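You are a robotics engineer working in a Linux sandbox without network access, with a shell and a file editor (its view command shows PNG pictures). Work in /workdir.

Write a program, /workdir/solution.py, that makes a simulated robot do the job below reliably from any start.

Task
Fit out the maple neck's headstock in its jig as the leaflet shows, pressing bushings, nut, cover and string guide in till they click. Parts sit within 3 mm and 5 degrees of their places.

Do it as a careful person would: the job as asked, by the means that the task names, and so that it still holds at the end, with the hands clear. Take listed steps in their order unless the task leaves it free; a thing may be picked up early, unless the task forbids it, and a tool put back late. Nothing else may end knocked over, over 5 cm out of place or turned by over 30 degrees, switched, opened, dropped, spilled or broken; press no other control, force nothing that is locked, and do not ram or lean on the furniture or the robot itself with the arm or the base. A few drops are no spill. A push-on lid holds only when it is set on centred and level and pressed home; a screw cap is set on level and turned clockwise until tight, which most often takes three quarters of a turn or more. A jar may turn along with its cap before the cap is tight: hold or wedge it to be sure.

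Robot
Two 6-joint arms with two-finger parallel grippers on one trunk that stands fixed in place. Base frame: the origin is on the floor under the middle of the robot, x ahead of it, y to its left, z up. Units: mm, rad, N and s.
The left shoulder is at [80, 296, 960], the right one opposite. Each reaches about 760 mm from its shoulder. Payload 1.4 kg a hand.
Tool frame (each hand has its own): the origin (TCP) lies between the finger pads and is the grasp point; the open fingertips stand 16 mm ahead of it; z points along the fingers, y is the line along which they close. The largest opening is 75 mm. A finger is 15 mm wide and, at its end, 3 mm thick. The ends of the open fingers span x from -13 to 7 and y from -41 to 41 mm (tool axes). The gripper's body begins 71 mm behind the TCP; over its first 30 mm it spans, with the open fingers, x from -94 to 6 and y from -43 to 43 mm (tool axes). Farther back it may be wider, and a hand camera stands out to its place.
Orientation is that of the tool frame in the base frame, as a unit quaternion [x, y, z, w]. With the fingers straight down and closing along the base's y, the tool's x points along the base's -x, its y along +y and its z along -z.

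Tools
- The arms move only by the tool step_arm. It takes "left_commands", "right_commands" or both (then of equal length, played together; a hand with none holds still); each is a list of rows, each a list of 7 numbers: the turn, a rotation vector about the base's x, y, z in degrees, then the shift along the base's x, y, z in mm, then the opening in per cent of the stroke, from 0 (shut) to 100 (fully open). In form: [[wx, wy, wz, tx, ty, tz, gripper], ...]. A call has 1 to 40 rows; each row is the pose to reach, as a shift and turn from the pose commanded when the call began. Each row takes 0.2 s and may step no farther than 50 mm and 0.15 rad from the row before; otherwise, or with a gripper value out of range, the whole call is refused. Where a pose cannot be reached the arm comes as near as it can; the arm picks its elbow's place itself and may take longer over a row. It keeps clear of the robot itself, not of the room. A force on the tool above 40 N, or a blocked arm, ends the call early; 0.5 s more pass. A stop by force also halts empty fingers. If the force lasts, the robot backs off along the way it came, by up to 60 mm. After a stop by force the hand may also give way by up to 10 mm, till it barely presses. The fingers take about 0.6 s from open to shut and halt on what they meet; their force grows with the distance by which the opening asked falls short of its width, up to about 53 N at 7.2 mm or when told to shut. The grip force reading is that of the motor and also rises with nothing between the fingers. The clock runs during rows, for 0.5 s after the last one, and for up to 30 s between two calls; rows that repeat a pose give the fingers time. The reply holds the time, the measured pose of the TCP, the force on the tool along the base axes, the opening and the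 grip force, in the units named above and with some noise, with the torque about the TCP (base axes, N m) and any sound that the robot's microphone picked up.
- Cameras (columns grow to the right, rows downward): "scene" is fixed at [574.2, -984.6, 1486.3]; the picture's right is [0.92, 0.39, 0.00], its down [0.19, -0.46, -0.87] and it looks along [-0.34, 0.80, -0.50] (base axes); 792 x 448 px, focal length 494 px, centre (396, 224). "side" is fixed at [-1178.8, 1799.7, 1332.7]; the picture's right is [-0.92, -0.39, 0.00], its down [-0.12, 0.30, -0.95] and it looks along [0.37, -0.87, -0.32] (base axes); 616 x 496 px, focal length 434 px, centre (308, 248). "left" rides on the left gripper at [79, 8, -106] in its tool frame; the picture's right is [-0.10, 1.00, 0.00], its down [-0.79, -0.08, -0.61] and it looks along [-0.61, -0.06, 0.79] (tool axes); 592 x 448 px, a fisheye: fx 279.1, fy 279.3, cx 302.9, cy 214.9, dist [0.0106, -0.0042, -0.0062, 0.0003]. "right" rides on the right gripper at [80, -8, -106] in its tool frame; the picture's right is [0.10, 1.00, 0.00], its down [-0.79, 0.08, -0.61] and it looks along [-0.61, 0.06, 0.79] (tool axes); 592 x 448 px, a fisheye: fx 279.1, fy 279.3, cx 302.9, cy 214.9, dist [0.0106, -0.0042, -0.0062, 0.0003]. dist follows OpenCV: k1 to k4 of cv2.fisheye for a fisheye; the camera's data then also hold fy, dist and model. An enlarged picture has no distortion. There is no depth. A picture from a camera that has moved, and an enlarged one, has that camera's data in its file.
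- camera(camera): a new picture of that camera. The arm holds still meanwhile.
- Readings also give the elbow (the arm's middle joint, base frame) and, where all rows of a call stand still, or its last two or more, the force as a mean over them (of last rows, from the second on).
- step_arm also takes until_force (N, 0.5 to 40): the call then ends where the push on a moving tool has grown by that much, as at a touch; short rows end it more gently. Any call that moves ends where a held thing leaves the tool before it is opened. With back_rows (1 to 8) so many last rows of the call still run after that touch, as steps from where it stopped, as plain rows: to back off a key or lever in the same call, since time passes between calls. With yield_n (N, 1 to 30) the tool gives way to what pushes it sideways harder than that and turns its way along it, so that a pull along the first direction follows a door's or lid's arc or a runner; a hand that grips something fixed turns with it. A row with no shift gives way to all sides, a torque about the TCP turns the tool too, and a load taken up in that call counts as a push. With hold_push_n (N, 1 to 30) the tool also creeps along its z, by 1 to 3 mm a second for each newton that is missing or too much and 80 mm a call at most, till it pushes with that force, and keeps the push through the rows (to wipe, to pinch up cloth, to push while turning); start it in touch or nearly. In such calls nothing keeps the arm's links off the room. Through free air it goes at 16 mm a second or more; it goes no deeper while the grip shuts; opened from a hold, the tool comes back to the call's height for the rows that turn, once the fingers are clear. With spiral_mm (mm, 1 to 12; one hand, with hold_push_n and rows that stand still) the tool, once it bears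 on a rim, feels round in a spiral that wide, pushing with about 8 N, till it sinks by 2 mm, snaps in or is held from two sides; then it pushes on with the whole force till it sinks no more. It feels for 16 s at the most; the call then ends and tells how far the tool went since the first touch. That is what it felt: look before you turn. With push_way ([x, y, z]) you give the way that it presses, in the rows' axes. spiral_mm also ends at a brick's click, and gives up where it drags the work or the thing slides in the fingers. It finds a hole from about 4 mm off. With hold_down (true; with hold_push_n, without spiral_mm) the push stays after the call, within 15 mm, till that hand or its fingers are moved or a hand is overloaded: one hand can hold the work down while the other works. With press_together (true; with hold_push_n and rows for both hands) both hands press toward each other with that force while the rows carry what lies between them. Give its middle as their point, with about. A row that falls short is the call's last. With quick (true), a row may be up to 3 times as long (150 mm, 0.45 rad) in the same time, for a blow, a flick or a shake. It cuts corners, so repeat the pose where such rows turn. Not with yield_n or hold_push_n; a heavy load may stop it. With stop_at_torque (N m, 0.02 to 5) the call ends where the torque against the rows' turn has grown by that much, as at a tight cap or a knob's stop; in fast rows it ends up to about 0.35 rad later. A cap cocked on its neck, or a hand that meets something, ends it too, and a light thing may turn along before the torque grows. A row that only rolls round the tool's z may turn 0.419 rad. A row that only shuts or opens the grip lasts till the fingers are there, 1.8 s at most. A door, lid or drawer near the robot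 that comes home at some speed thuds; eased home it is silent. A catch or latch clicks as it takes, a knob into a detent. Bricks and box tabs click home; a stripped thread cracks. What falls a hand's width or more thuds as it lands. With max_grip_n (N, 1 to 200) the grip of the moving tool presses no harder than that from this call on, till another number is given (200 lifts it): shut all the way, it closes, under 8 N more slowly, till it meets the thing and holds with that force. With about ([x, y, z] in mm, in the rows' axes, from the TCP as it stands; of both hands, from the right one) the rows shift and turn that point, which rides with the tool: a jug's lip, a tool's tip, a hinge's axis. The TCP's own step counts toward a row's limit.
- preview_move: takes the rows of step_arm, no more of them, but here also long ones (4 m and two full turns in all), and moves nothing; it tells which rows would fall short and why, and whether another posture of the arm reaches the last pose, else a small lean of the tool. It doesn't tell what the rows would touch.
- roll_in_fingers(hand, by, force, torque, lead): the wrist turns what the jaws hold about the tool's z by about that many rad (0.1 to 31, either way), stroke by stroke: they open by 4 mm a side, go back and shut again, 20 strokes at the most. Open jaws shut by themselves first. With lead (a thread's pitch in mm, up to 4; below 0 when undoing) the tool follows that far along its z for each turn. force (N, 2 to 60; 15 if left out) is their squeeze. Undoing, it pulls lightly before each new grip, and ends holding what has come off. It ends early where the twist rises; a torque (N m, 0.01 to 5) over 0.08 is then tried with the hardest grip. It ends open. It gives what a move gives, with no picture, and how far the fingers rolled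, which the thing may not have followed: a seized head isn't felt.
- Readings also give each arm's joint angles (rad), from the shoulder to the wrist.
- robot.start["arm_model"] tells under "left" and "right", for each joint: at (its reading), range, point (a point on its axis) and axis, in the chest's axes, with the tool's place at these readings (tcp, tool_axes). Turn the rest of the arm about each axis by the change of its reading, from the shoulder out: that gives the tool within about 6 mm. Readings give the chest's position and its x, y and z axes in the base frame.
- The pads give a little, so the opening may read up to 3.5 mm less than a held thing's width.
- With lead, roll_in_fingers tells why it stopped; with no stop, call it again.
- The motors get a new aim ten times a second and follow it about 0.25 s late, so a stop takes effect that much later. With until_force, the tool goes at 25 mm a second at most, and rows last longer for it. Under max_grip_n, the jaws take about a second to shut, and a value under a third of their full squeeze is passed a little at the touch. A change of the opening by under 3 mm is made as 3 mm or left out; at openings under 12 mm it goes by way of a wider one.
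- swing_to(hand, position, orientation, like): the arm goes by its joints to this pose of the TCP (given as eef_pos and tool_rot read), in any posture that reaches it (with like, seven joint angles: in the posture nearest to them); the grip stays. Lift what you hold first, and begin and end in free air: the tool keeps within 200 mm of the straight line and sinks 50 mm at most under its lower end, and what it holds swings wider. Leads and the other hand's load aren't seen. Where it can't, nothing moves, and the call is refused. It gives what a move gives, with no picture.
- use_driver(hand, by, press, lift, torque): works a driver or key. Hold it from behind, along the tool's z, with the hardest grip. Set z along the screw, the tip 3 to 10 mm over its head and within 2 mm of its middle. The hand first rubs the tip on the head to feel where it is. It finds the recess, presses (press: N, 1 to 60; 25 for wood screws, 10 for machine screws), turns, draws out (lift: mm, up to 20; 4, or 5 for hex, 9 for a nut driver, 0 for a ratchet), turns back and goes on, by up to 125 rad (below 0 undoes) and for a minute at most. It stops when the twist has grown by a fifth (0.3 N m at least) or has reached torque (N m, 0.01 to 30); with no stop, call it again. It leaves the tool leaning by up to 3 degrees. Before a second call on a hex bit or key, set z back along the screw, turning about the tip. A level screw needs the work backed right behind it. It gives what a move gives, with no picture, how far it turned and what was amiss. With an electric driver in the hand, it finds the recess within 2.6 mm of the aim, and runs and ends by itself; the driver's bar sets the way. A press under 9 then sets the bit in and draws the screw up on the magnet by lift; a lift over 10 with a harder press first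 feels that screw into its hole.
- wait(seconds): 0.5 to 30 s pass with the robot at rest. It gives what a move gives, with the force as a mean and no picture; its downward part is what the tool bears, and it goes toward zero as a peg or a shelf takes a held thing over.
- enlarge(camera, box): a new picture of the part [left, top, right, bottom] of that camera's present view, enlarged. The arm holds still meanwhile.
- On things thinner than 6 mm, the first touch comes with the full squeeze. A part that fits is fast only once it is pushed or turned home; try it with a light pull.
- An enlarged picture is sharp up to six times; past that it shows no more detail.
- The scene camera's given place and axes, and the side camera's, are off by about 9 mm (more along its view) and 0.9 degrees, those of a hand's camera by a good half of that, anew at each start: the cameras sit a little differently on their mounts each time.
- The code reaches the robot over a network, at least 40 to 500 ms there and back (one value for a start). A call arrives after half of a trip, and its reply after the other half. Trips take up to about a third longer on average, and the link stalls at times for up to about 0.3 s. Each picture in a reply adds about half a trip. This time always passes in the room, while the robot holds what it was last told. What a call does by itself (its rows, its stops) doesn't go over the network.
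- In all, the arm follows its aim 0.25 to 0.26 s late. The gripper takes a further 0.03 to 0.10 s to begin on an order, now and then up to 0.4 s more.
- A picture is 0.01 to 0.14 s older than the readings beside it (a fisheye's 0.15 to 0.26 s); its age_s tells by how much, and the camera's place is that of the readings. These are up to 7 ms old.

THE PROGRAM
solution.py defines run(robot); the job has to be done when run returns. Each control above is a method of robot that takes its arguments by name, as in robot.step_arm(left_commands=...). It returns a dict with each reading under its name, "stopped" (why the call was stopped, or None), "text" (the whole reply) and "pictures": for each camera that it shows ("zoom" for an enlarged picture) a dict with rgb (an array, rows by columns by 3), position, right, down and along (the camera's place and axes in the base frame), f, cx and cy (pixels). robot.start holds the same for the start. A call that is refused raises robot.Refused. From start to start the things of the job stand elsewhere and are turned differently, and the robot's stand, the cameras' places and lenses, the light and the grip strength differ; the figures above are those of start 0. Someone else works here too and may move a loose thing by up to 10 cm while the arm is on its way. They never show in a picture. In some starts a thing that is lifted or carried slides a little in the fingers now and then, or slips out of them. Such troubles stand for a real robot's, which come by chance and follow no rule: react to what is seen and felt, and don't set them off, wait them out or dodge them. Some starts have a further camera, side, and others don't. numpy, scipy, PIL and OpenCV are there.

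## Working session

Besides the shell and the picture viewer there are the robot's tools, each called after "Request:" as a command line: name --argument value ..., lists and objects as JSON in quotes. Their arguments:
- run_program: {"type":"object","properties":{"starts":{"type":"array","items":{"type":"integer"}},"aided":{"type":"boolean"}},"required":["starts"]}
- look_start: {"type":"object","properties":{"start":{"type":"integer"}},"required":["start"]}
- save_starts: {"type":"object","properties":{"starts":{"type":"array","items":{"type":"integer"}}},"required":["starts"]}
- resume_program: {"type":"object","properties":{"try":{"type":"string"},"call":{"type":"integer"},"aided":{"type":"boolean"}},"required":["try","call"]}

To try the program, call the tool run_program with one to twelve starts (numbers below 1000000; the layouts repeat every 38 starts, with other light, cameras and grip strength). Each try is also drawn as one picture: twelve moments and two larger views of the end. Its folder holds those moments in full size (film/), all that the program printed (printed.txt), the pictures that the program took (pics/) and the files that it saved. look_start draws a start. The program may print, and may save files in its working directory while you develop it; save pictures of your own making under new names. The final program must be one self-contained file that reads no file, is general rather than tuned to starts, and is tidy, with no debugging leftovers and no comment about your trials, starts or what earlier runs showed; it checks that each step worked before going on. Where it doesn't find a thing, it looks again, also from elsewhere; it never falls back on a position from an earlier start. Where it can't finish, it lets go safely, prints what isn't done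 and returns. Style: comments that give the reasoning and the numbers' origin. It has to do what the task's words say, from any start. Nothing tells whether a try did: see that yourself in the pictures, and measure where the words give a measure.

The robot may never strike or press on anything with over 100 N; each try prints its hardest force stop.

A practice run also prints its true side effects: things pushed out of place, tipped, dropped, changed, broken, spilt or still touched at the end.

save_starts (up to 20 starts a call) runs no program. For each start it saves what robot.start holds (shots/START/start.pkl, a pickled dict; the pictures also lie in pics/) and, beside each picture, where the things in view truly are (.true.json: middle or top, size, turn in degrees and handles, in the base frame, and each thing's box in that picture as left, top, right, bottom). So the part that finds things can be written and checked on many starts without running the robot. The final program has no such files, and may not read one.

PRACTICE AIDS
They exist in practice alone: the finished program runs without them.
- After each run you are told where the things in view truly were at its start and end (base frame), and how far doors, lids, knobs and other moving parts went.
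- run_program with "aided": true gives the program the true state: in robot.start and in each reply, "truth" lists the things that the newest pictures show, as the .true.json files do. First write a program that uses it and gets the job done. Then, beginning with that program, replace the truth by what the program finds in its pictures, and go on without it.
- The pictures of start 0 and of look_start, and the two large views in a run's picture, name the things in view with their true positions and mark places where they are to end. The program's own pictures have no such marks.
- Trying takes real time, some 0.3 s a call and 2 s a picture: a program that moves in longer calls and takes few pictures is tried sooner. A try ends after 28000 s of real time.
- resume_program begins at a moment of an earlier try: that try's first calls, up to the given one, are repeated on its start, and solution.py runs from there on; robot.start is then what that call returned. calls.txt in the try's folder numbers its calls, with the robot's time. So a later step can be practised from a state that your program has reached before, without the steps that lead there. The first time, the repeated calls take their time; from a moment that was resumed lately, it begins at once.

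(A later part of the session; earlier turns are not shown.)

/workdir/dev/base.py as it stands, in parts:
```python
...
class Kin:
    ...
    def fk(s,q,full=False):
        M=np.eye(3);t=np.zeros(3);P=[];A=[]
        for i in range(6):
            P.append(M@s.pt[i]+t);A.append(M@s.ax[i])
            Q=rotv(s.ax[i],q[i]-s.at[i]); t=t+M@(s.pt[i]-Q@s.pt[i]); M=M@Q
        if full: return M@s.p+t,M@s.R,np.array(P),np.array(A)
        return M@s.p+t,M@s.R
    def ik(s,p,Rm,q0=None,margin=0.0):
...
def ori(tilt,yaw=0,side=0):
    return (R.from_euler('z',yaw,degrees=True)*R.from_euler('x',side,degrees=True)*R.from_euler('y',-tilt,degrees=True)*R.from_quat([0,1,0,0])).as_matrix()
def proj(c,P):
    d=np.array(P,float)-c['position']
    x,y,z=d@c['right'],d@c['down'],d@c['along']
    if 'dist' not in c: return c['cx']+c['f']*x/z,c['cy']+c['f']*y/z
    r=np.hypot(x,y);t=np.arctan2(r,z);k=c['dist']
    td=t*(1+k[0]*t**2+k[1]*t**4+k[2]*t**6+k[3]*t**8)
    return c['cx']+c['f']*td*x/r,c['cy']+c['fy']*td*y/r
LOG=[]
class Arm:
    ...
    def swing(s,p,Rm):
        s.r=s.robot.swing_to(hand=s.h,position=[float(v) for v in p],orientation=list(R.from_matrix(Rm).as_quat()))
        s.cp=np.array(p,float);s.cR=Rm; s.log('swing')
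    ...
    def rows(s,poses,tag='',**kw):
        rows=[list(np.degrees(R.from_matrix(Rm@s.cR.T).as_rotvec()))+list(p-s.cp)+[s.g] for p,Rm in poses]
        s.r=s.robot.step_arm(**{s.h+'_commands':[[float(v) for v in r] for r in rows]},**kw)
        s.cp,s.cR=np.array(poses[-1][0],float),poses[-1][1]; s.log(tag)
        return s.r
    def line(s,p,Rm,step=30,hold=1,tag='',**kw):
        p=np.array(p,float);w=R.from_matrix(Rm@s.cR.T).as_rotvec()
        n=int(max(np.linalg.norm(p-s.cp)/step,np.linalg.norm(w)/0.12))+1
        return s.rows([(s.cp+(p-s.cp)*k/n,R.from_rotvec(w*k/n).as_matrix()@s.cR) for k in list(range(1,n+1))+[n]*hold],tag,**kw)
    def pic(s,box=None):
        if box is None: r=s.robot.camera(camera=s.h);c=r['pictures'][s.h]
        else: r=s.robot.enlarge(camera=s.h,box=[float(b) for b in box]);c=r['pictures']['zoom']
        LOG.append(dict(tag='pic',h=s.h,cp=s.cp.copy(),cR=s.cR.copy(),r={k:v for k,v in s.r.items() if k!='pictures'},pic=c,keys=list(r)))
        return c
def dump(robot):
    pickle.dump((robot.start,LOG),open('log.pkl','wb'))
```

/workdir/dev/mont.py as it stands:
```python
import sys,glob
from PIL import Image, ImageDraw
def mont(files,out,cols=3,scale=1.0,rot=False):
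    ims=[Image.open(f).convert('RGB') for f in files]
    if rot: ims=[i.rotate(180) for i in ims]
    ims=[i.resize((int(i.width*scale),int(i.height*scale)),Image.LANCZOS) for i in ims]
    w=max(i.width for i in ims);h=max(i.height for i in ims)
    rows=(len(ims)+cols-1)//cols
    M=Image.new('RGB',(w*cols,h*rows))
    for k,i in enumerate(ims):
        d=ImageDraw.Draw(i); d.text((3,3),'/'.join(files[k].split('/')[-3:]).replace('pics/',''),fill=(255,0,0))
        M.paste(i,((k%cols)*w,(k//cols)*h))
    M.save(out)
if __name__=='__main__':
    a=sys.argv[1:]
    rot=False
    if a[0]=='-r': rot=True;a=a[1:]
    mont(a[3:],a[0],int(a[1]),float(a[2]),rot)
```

```bash
cd /workdir; python3 - <<'EOF'
import pickle,numpy as np
from scipy.spatial.transform import Rotation as R
Q=R.from_euler('z',-0.97,degrees=True).as_matrix();s=1.0015
t=np.array([425,115,740])-s*Q@np.array([415.69,110.04,740])
pickle.dump((Q,t,s),open('dev/align.pkl','wb'))
EOF
sed -i "s/,pic=c,keys=list(r)))/,pic=c))/" dev/base.py
cat > dev/e1.py <<'EOF'
def run(robot):
    A=Arm(robot,'right');rng=np.random.default_rng(1)
    def show(t):
        r=A.r;Rr=R.from_quat(r['right_tool_rot']).as_matrix()
        q=A.K.ik(np.array(r['right_eef_pos']),Rr,q0)[0];qc=A.K.ik(A.cp,A.cR,q0)[0]
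        print(t,np.round(r['right_eef_pos']-A.cp,1),np.round((q-qc)*1e3),r['right_contact_force'],r['right_moment'])
    np.set_printoptions(suppress=True,linewidth=150)
    p0,R0=np.array([560,-170,860.]),ori(25)
    A.swing(p0,R0);q0,e=A.K.ik(p0,R0)
    for k in range(10): A.rows([(p0,R0)]);show('zero')
    for k in range(4): A.rows([(p0,R0)]*10);show('zero10')
    d=np.array([6,22,10,13,13,11])*1e-3
    for amp,n,rep in ((2,16,1),(3,36,1),(2,18,2)):
      for k in range(6):
        q1=q0+rng.normal(size=6)*0.02
        A.rows([A.K.fk(q1)]*3)
        A.rows([A.K.fk(q0+d*amp*(1-i/n)*(-1)**i*0.999) for i in range(n) for _ in range(rep)]+[(p0,R0)]*2) if (amp*2*d).max()<0.14 and 0 else None
        sg=np.array([1,1,-1,1,1,1]) if amp<3 else np.array([1,.6,1,-1,1,1])
        try: A.rows([A.K.fk(q0+sg*d*amp*(1-i/n)*(-1)**i) for i in range(n) for _ in range(rep)]+[(p0,R0)]*2)
        except robot.Refused as e: print(e)
        show('dither %d %d %d'%(amp,n,rep))
EOF
cat dev/base.py dev/e1.py > solution.py
```

```text
(no output)
```

Request:
run_program --starts '[0]' --aided true

```text
start 0: the program ran to its end; ended at 115 s after 51 calls; force stops 0; side effects: none; picture: runs/010_start0/film.png
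truly, at the start (base frame, mm): fretted maple neck middle [406.0, 137.0, 753.0], turned -90.0 degrees; gold machine head middle [500.0, 94.0, 760.0], turned -75.0 degrees; gold machine head middle [508.0, 4.0, 760.0], turned -113.0 degrees; gold machine head middle [575.0, -28.0, 760.0], turned 179.0 degrees; gold machine head middle [534.0, -140.0, 760.0], turned -105.0 degrees; gold machine head middle [704.0, -242.0, 760.0], turned -175.0 degrees; gold machine head middle [530.0, -186.0, 760.0], turned 97.0 degrees; gold bushing middle [537.0, 444.0, 757.0], turned -85.0 degrees; gold bushing middle [525.0, 413.0, 757.0], turned -90.0 degrees; gold bushing middle [525.0, 376.0, 757.0], turned -90.0 degrees; gold bushing middle [535.0, 343.0, 757.0], turned -84.0 degrees; gold bushing middle [523.0, 311.0, 757.0], turned -77.0 degrees; gold bushing middle [514.0, 262.0, 757.0], turned -92.0 degrees; truss rod cover middle [525.0, 215.0, 753.0], turned -90.0 degrees; silver string guide middle [525.0, 173.0, 753.0], turned -90.0 degrees; white string nut middle [525.0, 137.0, 757.0], turned -90.0 degrees
truly, at the end (base frame, mm): fretted maple neck middle [406.0, 137.0, 753.0], turned -90.0 degrees; gold machine head middle [500.0, 94.0, 760.0], turned -75.0 degrees; gold machine head middle [508.0, 4.0, 760.0], turned -113.0 degrees; gold machine head middle [575.0, -28.0, 760.0], turned 179.0 degrees; gold machine head middle [534.0, -140.0, 760.0], turned -105.0 degrees; gold machine head middle [704.0, -242.0, 760.0], turned -175.0 degrees; gold machine head middle [530.0, -186.0, 760.0], turned 97.0 degrees; gold bushing middle [537.0, 444.0, 757.0], turned -85.0 degrees; gold bushing middle [525.0, 413.0, 757.0], turned -90.0 degrees; gold bushing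 middle [523.0, 311.0, 757.0], turned -77.0 degrees; gold bushing middle [514.0, 262.0, 757.0], turned -92.0 degrees; truss rod cover middle [525.0, 215.0, 753.0], turned -90.0 degrees; silver string guide middle [525.0, 173.0, 753.0], turned -90.0 degrees; white string nut middle [525.0, 137.0, 757.0], turned -90.0 degrees; red lead middle [525.0, -396.0, 743.0]; yellow lead middle [611.0, -395.0, 743.0]
0.03, -0.09, 0.02]
zero [0.3 3.2 5.5] [  4. -13.   4.  -5.  -7.  -4.] [-6.4, -1.5, -0.1] [-0.02, -0.05, 0.05]
zero10 [0.1 3.  5.7] [  4. -15.   6.  -5.  -7.  -4.] [-5.3, -2.1, -0.1] [-0.01, -0.06, 0.04]
zero10 [0.3 2.8 5.7] [  3. -14.   5.  -4.  -7.  -2.] [-6.4, -1.2, -0.2] [0.01, -0.04, 0.06]
zero10 [0.4 2.7 5.7] [  3. -16.   8.  -8.  -7.  -5.] [-6.4, -0.5, -0.2] [0.0, -0.03, 0.02]
zero10 [0.5 2.6 5.7] [  3. -15.   8.  -8.  -7.  -5.] [-6.6, -1.1, 0.2] [0.05, -0.04, 0.05]
dither 2 16 1 [-1.6 -1.  -2.7] [-1.  4.  1.  4.  1. -2.] [-1.2, -0.5, -0.2] [-0.02, 0.02, 0.01]
dither 2 16 1 [-0.8 -0.1 -1.5] [ 0.  3. -1.  3.  1.  1.] [-1.2, -0.8, -0.9] [0.0, -0.03, 0.0]
dither 2 16 1 [-0.7 -0.2 -0.1] [ 1. -2.  4. -0.  2. -2.] [-5.4, -1.9, -1.8] [-0.01, -0.02, 0.02]
dither 2 16 1 [-0.2  0.  -1.6] [ 1.  4. -2.  1.  1. -2.] [1.9, 0.3, 0.6] [-0.03, 0.01, -0.01]
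dither 2 16 1 [-1.  -0.9 -2.2] [-0.  3.  3.  0.  3.  1.] [1.9, 0.5, 0.3] [-0.01, 0.03, 0.0]
dither 2 16 1 [-0.7 -0.7 -1.6] [-1.  1.  4. -1.  1. -1.] [-3.6, -1.1, -0.9] [-0.01, -0.01, 0.03]
row 2 steps farther than a row can; nothing moved
dither 3 36 1 [-1.9  0.3 -9.7] [ 5. 21. -3.  3. 13.  7.] [6.6, 3.0, 1.3] [-0.02, 0.09, 0.02]
row 2 steps farther than a row can; nothing moved
dither 3 36 1 [-2.4  0.3 -4.5] [-1.  8.  1.  5. -8.  3.] [1.9, -0.6, -0.9] [0.03, 0.03, -0.01]
row 2 steps farther than a row can; nothing moved
dither 3 36 1 [ 0.5 -1.4  7.6] [ -7. -16.  -1.   9. -13.   4.] [-3.9, -1.8, 1.6] [0.03, 0.05, -0.02]
row 2 steps farther than a row can; nothing moved
dither 3 36 1 [ 2.2 -3.4 -6.6] [ -5.  21. -14.   3.   8.   0.] [5.3, 0.1, -0.3] [0.01, -0.03, 0.03]
row 2 steps farther than a row can; nothing moved
dither 3 36 1 [-3.6  2.7 -0.2] [  4.  -5.   6.   6. -10.  -1.] [-3.1, 0.8, -0.6] [0.04, 0.04, 0.02]
row 2 steps farther than a row can; nothing moved
dither 3 36 1 [-0.3  2.1  4.2] [  2. -12.   7.  -4.  -6.  -1.] [-7.6, -2.1, -0.5] [0.02, 0.0, 0.05]
dither 2 18 2 [-0.4 -1.5 -1.9] [-2.  4. -1.  3.  2. -2.] [-5.1, -1.4, -1.6] [-0.03, -0.02, -0.04]
dither 2 18 2 [-1.2 -0.8 -2.9] [0. 5. 1. 2. 5. 2.] [-0.8, -0.7, -1.3] [-0.03, 0.04, 0.02]
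dither 2 18 2 [-0.6 -0.5 -2.9] [-1.  6. -1.  2. -2.  1.] [1.0, 1.3, -0.2] [-0.03, 0.0, -0.05]
dither 2 18 2 [-0.3  0.  -0.3] [ 1.  3. -4.  5.  1. -1.] [-4.5, -0.9, -2.0] [0.03, -0.03, 0.0]
dither 2 18 2 [-1.  -0.7 -2.7] [-0.  7. -4.  6.  1. -0.] [-2.1, -0.7, -0.7] [0.0, -0.05, -0.01]
dither 2 18 2 [ 0.  -0.7 -2.5] [-1.  5.  1. -2.  0. -3.] [4.6, 0.5, 0.1] [0.0, 0.05, 0.03]
```

```bash
cd /workdir; cat > dev/e1.py <<'EOF'
def run(robot):
    A=Arm(robot,'right');rng=np.random.default_rng(1)
    np.set_printoptions(suppress=True,linewidth=150)
    def rd():
        r=A.r;Rr=R.from_quat(r['right_tool_rot']).as_matrix()
        return np.array(r['right_eef_pos']),A.K.ik(np.array(r['right_eef_pos']),Rr,q0)[0]
    d=np.array([5,18,8,11,11,9])*1e-3
    for p0,R0 in ((np.array([590,-170,860.]),ori(25)),(np.array([450,-250,860.]),ori(20))):
      A.swing(p0,R0);q0,e=A.K.ik(p0,R0)
      sg=np.array([1,1,-1,1,1,1])
      for name,back,n in (('fast',np.array([5,15,10,15,15,15]),1),('3rows',np.array([5,15,10,15,15,15]),3),('slow',np.array([5,15,10,15,15,15]),10),('big',np.array([15,30,30,40,40,40]),2)):
        for jit in (0,1):
          P=[];Q=[]
          for k in range(8):
            qt=q0+jit*rng.normal(size=6)*0.004
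            qb=qt-sg*(back*1e-3+d);qe=qt+sg*d
            A.rows([A.K.fk((qb+qe)/2)]+[A.K.fk(qb)]*3+[A.K.fk((qb+qe)/2)]+[A.K.fk(qe-sg*back*1e-3*(1-i/n)) for i in range(0,n+1)]+[A.K.fk(qe)])
            p,q=rd();P.append(p-A.K.fk(qt)[0]);Q.append((q-qt)*1e3)
          print(name,jit,np.round(np.mean(P,0),1),np.round(np.std(P,0),2),np.round(np.mean(Q,0)),np.round(np.std(Q,0),1))
EOF
cat dev/base.py dev/e1.py > solution.py
```

```text
(no output)
```

Request:
run_program --starts '[0]' --aided true

```text
start 0: the program ran to its end; ended at 358 s after 130 calls; force stops 0; side effects: none; picture: runs/011_start0/film.png
truly, at the start (base frame, mm): fretted maple neck middle [406.0, 137.0, 753.0], turned -90.0 degrees; gold machine head middle [500.0, 94.0, 760.0], turned -75.0 degrees; gold machine head middle [508.0, 4.0, 760.0], turned -113.0 degrees; gold machine head middle [575.0, -28.0, 760.0], turned 179.0 degrees; gold machine head middle [534.0, -140.0, 760.0], turned -105.0 degrees; gold machine head middle [704.0, -242.0, 760.0], turned -175.0 degrees; gold machine head middle [530.0, -186.0, 760.0], turned 97.0 degrees; gold bushing middle [537.0, 444.0, 757.0], turned -85.0 degrees; gold bushing middle [525.0, 413.0, 757.0], turned -90.0 degrees; gold bushing middle [525.0, 376.0, 757.0], turned -90.0 degrees; gold bushing middle [535.0, 343.0, 757.0], turned -84.0 degrees; gold bushing middle [523.0, 311.0, 757.0], turned -77.0 degrees; gold bushing middle [514.0, 262.0, 757.0], turned -92.0 degrees; truss rod cover middle [525.0, 215.0, 753.0], turned -90.0 degrees; silver string guide middle [525.0, 173.0, 753.0], turned -90.0 degrees; white string nut middle [525.0, 137.0, 757.0], turned -90.0 degrees
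truly, at the end (base frame, mm): fretted maple neck middle [406.0, 137.0, 753.0], turned -90.0 degrees; gold machine head middle [500.0, 94.0, 760.0], turned -75.0 degrees; gold machine head middle [508.0, 4.0, 760.0], turned -113.0 degrees; gold machine head middle [575.0, -28.0, 760.0], turned 179.0 degrees; gold machine head middle [534.0, -140.0, 760.0], turned -105.0 degrees; gold machine head middle [704.0, -242.0, 760.0], turned -175.0 degrees; gold machine head middle [530.0, -186.0, 760.0], turned 97.0 degrees; gold bushing middle [537.0, 444.0, 757.0], turned -85.0 degrees; gold bushing middle [525.0, 413.0, 757.0], turned -90.0 degrees; gold bushing middle [535.0, 343.0, 757.0], turned -84.0 degrees; gold bushing middle [523.0, 311.0, 757.0], turned -77.0 degrees; gold bushing middle [514.0, 262.0, 757.0], turned -92.0 degrees; truss rod cover middle [525.0, 215.0, 753.0], turned -90.0 degrees; silver string guide middle [525.0, 173.0, 753.0], turned -90.0 degrees; white string nut middle [525.0, 137.0, 757.0], turned -90.0 degrees; black lead middle [440.0, -395.0, 743.0]
fast 0 [-1.6 -0.  -1.1] [0.41 0.36 1.43] [ 1. -0.  4.  3.  2.  1.] [0.8 4.3 6.4 4.9 1.3 1.4]
fast 1 [-1.  -0.3 -0.6] [0.79 0.54 1.22] [ 1. -1.  3.  2.  3.  1.] [1.7 4.1 5.5 5.7 3.2 2.8]
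3rows 0 [-1.2  0.2 -0.5] [0.57 0.23 1.15] [ 1. -2.  4.  1.  0.  0.] [0.6 2.4 2.8 2.3 1.4 2.1]
3rows 1 [-1.5 -0.2 -1.2] [0.48 0.36 0.86] [ 1.  1.  1.  5.  2. -1.] [1.1 2.9 4.  3.7 2.2 2.2]
slow 0 [-1.8 -0.1 -1.2] [0.4  0.3  0.85] [ 1.  2. -2.  9.  1.  0.] [0.4 2.6 3.3 3.1 2.  2.6]
slow 1 [-1.5 -0.1 -1.3] [0.39 0.23 0.71] [ 1.  1.  2.  3.  0. -1.] [1.  3.3 5.7 4.8 3.  2.5]
big 0 [-1.  -0.4 -1.4] [1.  0.5 1.3] [-0.  1.  3.  1. -1. -0.] [1.3 3.3 5.3 5.2 2.5 2. ]
big 1 [-1.4 -0.7 -2.1] [0.27 0.5  0.66] [-1.  0.  7. -1.  0.  0.] [1.  1.9 3.5 3.5 1.7 2.3]
fast 0 [-2.3  0.4 -3.4] [0.37 0.41 0.43] [ 2.  7.  2.  3.  0. -1.] [0.8 2.3 2.7 2.4 1.9 1.5]
fast 1 [-2.4  0.  -3.3] [0.26 0.22 0.35] [2. 7. 2. 4. 2. 2.] [1.2 1.9 3.3 3.6 2.  1.5]
3rows 0 [-2.   0.4 -2.8] [0.28 0.21 0.58] [2. 6. 2. 3. 2. 0.] [0.7 2.9 2.7 2.5 1.8 2.3]
3rows 1 [-2.1 -0.1 -2.9] [0.46 0.36 0.59] [ 1.  6.  3.  2.  1. -0.] [1.2 2.5 2.7 3.  3.1 2.3]
slow 0 [-2.3  0.  -2.9] [0.39 0.2  0.35] [ 1.  7.  1.  6. -0. -1.] [0.9 1.1 0.9 1.7 3.1 2.8]
slow 1 [-2.1 -0.  -2.9] [0.52 0.32 0.5 ] [ 1.  7.  0.  6.  1. -1.] [0.8 1.  2.2 1.1 2.9 3. ]
big 0 [-2.4 -0.7 -3.2] [0.19 0.16 0.35] [-1.  5.  5.  1. -1. -1.] [0.8 1.2 2.  2.  1.9 2.2]
big 1 [-2.6 -0.7 -3.5] [0.21 0.39 0.28] [-1.  5.  6.  0. -1. -1.] [1.5 1.8 2.3 2.1 2.7 1.7]
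```

```bash
cd /workdir; cat > dev/e1.py <<'EOF'
def run(robot):
    A=Arm(robot,'right');c=robot.start['pictures']['scene']
    p=np.array([400,-560,1130.]);d=p-c['position'];d/=np.linalg.norm(d)
    z=np.array([0.7,0,-1.]);z-=d*(z@d);z/=np.linalg.norm(z)
    for name,Rm in (('y',np.c_[np.cross(d,z),d,z]),('x',np.c_[-d,np.cross(z,-d),z]),('x2',np.c_[d,np.cross(z,d),z])):
        try: A.swing(p,Rm)
        except robot.Refused as e: print(name,e);continue
        A.g=30;A.line(p,Rm,hold=6)
        for P,h in ((p,45),(p-z*90,140)):
            u,v=proj(c,P);r=robot.enlarge(camera='scene',box=[u-h,v-h*.6,u+h,v+h*.6]);LOG.append(dict(r=A.r,pic=r['pictures']['zoom']))
        print(A.r['right_width'])
    for g in (100,60,30,15,0):
        A.g=g;A.line(p,A.cR,hold=6);print(A.r['right_width'],A.r['right_grasp_force']);A.pic();A.pic([200,130,400,280])
    dump(robot)
EOF
cat dev/base.py dev/e1.py > solution.py
```

```text
(no output)
```

Request:
run_program --starts '[0]' --aided true

```text
start 0: the program ran to its end; ended at 19 s after 24 calls; force stops 0; side effects: none; picture: runs/012_start0/film.png
truly, at the start (base frame, mm): fretted maple neck middle [406.0, 137.0, 753.0], turned -90.0 degrees; gold machine head middle [500.0, 94.0, 760.0], turned -75.0 degrees; gold machine head middle [508.0, 4.0, 760.0], turned -113.0 degrees; gold machine head middle [575.0, -28.0, 760.0], turned 179.0 degrees; gold machine head middle [534.0, -140.0, 760.0], turned -105.0 degrees; gold machine head middle [704.0, -242.0, 760.0], turned -175.0 degrees; gold machine head middle [530.0, -186.0, 760.0], turned 97.0 degrees; gold bushing middle [537.0, 444.0, 757.0], turned -85.0 degrees; gold bushing middle [525.0, 413.0, 757.0], turned -90.0 degrees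; gold bushing middle [525.0, 376.0, 757.0], turned -90.0 degrees; gold bushing middle [535.0, 343.0, 757.0], turned -84.0 degrees; gold bushing middle [523.0, 311.0, 757.0], turned -77.0 degrees; gold bushing middle [514.0, 262.0, 757.0], turned -92.0 degrees; truss rod cover middle [525.0, 215.0, 753.0], turned -90.0 degrees; silver string guide middle [525.0, 173.0, 753.0], turned -90.0 degrees; white string nut middle [525.0, 137.0, 757.0], turned -90.0 degrees
truly, at the end (base frame, mm): fretted maple neck middle [406.0, 137.0, 753.0], turned -90.0 degrees; gold machine head middle [500.0, 94.0, 760.0], turned -75.0 degrees; gold machine head middle [508.0, 4.0, 760.0], turned -113.0 degrees; gold machine head middle [575.0, -28.0, 760.0], turned 179.0 degrees; gold machine head middle [534.0, -140.0, 760.0], turned -105.0 degrees; gold machine head middle [704.0, -242.0, 760.0], turned -175.0 degrees; gold machine head middle [530.0, -186.0, 760.0], turned 97.0 degrees; gold bushing middle [537.0, 444.0, 757.0], turned -85.0 degrees; gold bushing middle [525.0, 413.0, 757.0], turned -90.0 degrees; gold bushing middle [523.0, 311.0, 757.0], turned -77.0 degrees; gold bushing middle [514.0, 262.0, 757.0], turned -92.0 degrees; truss rod cover middle [525.0, 215.0, 753.0], turned -90.0 degrees; white string nut middle [525.0, 137.0, 757.0], turned -90.0 degrees; black plug middle [420.0, -489.0, 746.0], turned 127.0 degrees; black plug middle [460.0, -489.0, 746.0], turned 138.0 degrees; red plug middle [505.0, -487.0, 746.0], turned 136.0 degrees
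22.6
x it found no way there; nothing moved
22.6
74.6 0.2
44.7 0.0
22.6 0.0
11.7 0.0
0.0 40.1
```

```bash
cd /workdir; d=$(ls -d runs/* | tail -1); ls $d/pics/*png; python3 dev/mont.py v/a.png 2 1 $(ls $d/pics/*zoom.png | head -6)
```

```text
runs/012_start0/pics/000_left.png
runs/012_start0/pics/000_right.png
runs/012_start0/pics/000_scene.png
runs/012_start0/pics/000_side.png
runs/012_start0/pics/003_zoom.png
runs/012_start0/pics/004_zoom.png
runs/012_start0/pics/009_zoom.png
runs/012_start0/pics/010_zoom.png
runs/012_start0/pics/012_right.png
runs/012_start0/pics/013_zoom.png
runs/012_start0/pics/015_right.png
runs/012_start0/pics/017_zoom.png
runs/012_start0/pics/019_right.png
runs/012_start0/pics/020_zoom.png
runs/012_start0/pics/022_right.png
runs/012_start0/pics/023_zoom.png
runs/012_start0/pics/026_right.png
runs/012_start0/pics/027_zoom.png
```

View /workdir/v/a.png

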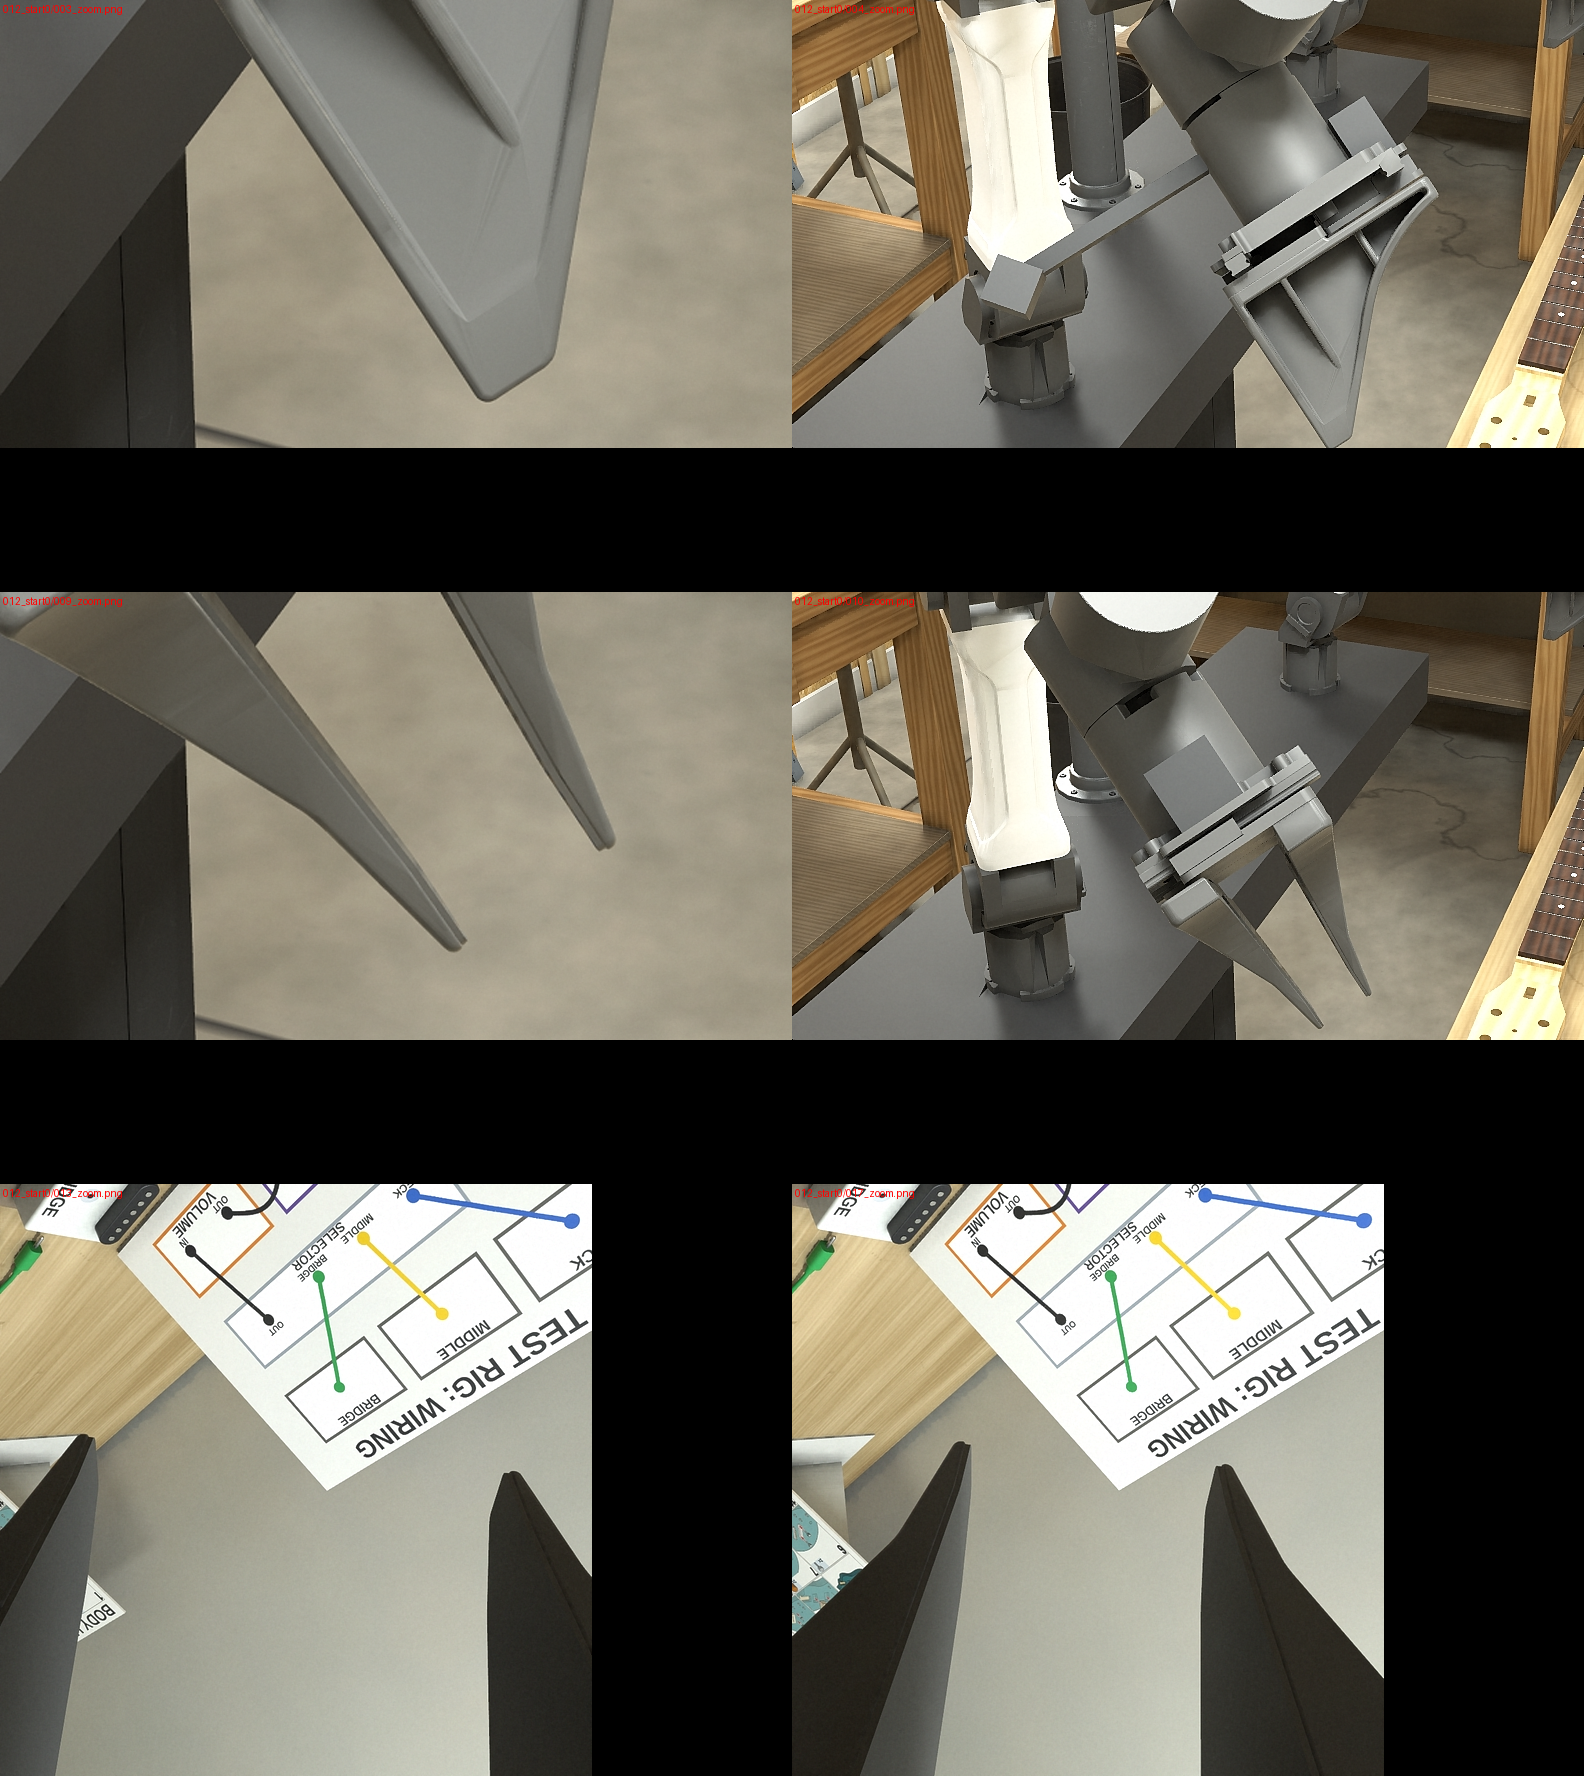

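```bash
cd /workdir; ls; ls dev runs v | head -150; cat dev/base.py
```

```text
dev
pics
runs
shots
solution.py
start0
v
dev:
a1.py
align.pkl
arm1.py
base.py
e1.py
e2.py
kin.py
m2.py
meas.py
mont.py
ortho.py
sfm.py
sfm1.pkl
sfm2.pkl
sfm2.py
sfm3.pkl
sfm3.py
t.py
tab.py

runs:
002_start1
003_start0
004_start0
005_start0
006_start0
007_start0
007_start1
008_start0
009_start5
010_start0
011_start0
012_start0

v:
a.png
b.png
import numpy as np, pickle, time
from scipy.spatial.transform import Rotation as R
exec_kin=None
def rotv(a,t):
    a=np.asarray(a,float);K=np.array([[0,-a[2],a[1]],[a[2],0,-a[0]],[-a[1],a[0],0]])
    return np.eye(3)+np.sin(t)*K+(1-np.cos(t))*K@K
class Kin:
    def __init__(s,st,hand):
        m=st['arm_model'][hand]; k=[0,1,3,4,5,6]
        s.at=np.array(m['at'])[k]; s.rng=np.array(m['range'])[k]
        C=np.array(st['chest axes']).T; c=np.array(st['chest position'])
        C=np.eye(3)
        s.pt=np.array(m['point'])[k]@C.T+c; s.ax=np.array(m['axis'])[k]@C.T
        s.ax/=np.linalg.norm(s.ax,axis=1)[:,None]
        s.p=C@m['tcp']+c; s.R=R.from_matrix(C@np.array(m['tool_axes']).T).as_matrix()
    def fk(s,q,full=False):
        M=np.eye(3);t=np.zeros(3);P=[];A=[]
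        for i in range(6):
            P.append(M@s.pt[i]+t);A.append(M@s.ax[i])
            Q=rotv(s.ax[i],q[i]-s.at[i]); t=t+M@(s.pt[i]-Q@s.pt[i]); M=M@Q
        if full: return M@s.p+t,M@s.R,np.array(P),np.array(A)
        return M@s.p+t,M@s.R
    def ik(s,p,Rm,q0=None,margin=0.0):
        q=np.array(s.at if q0 is None else q0,float)
        for it in range(60):
            pp,RR,P,A=s.fk(q,True)
            e=np.r_[p-pp,200*R.from_matrix(Rm@RR.T).as_rotvec()]
            if np.linalg.norm(e)<0.01: break
            J=np.vstack([np.cross(A,pp-P).T,200*A.T])
            d=np.linalg.solve(J.T@J+25*np.eye(6),J.T@e)
            d*=min(1,0.4/np.abs(d).max())
            q=np.clip(q+d,s.rng[:,0]+margin,s.rng[:,1]-margin)
        return q,np.linalg.norm(e)
def ori(tilt,yaw=0,side=0):
    return (R.from_euler('z',yaw,degrees=True)*R.from_euler('x',side,degrees=True)*R.from_euler('y',-tilt,degrees=True)*R.from_quat([0,1,0,0])).as_matrix()
def proj(c,P):
    d=np.array(P,float)-c['position']
    x,y,z=d@c['right'],d@c['down'],d@c['along']
    if 'dist' not in c: return c['cx']+c['f']*x/z,c['cy']+c['f']*y/z
    r=np.hypot(x,y);t=np.arctan2(r,z);k=c['dist']
    td=t*(1+k[0]*t**2+k[1]*t**4+k[2]*t**6+k[3]*t**8)
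    return c['cx']+c['f']*td*x/r,c['cy']+c['fy']*td*y/r
LOG=[]
class Arm:
    def __init__(s,robot,h):
        s.robot=robot;s.h=h;s.K=Kin(robot.start,h);s.g=100;s.r=robot.start
        s.cp=np.array(s.r[h+'_eef_pos']);s.cR=R.from_quat(s.r[h+'_tool_rot']).as_matrix()
    def swing(s,p,Rm):
        s.r=s.robot.swing_to(hand=s.h,position=[float(v) for v in p],orientation=list(R.from_matrix(Rm).as_quat()))
        s.cp=np.array(p,float);s.cR=Rm; s.log('swing')
    def log(s,tag):
        LOG.append(dict(tag=tag,h=s.h,cp=s.cp.copy(),cR=s.cR.copy(),r={k:v for k,v in s.r.items() if k!='pictures'}))
    def rows(s,poses,tag='',**kw):
        rows=[list(np.degrees(R.from_matrix(Rm@s.cR.T).as_rotvec()))+list(p-s.cp)+[s.g] for p,Rm in poses]
        s.r=s.robot.step_arm(**{s.h+'_commands':[[float(v) for v in r] for r in rows]},**kw)
        s.cp,s.cR=np.array(poses[-1][0],float),poses[-1][1]; s.log(tag)
        return s.r
    def line(s,p,Rm,step=30,hold=1,tag='',**kw):
        p=np.array(p,float);w=R.from_matrix(Rm@s.cR.T).as_rotvec()
        n=int(max(np.linalg.norm(p-s.cp)/step,np.linalg.norm(w)/0.12))+1
        return s.rows([(s.cp+(p-s.cp)*k/n,R.from_rotvec(w*k/n).as_matrix()@s.cR) for k in list(range(1,n+1))+[n]*hold],tag,**kw)
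    def pic(s,box=None):
        if box is None: r=s.robot.camera(camera=s.h);c=r['pictures'][s.h]
        else: r=s.robot.enlarge(camera=s.h,box=[float(b) for b in box]);c=r['pictures']['zoom']
        LOG.append(dict(tag='pic',h=s.h,cp=s.cp.copy(),cR=s.cR.copy(),r={k:v for k,v in s.r.items() if k!='pictures'},pic=c))
        return c
def dump(robot):
    pickle.dump((robot.start,LOG),open('log.pkl','wb'))
```

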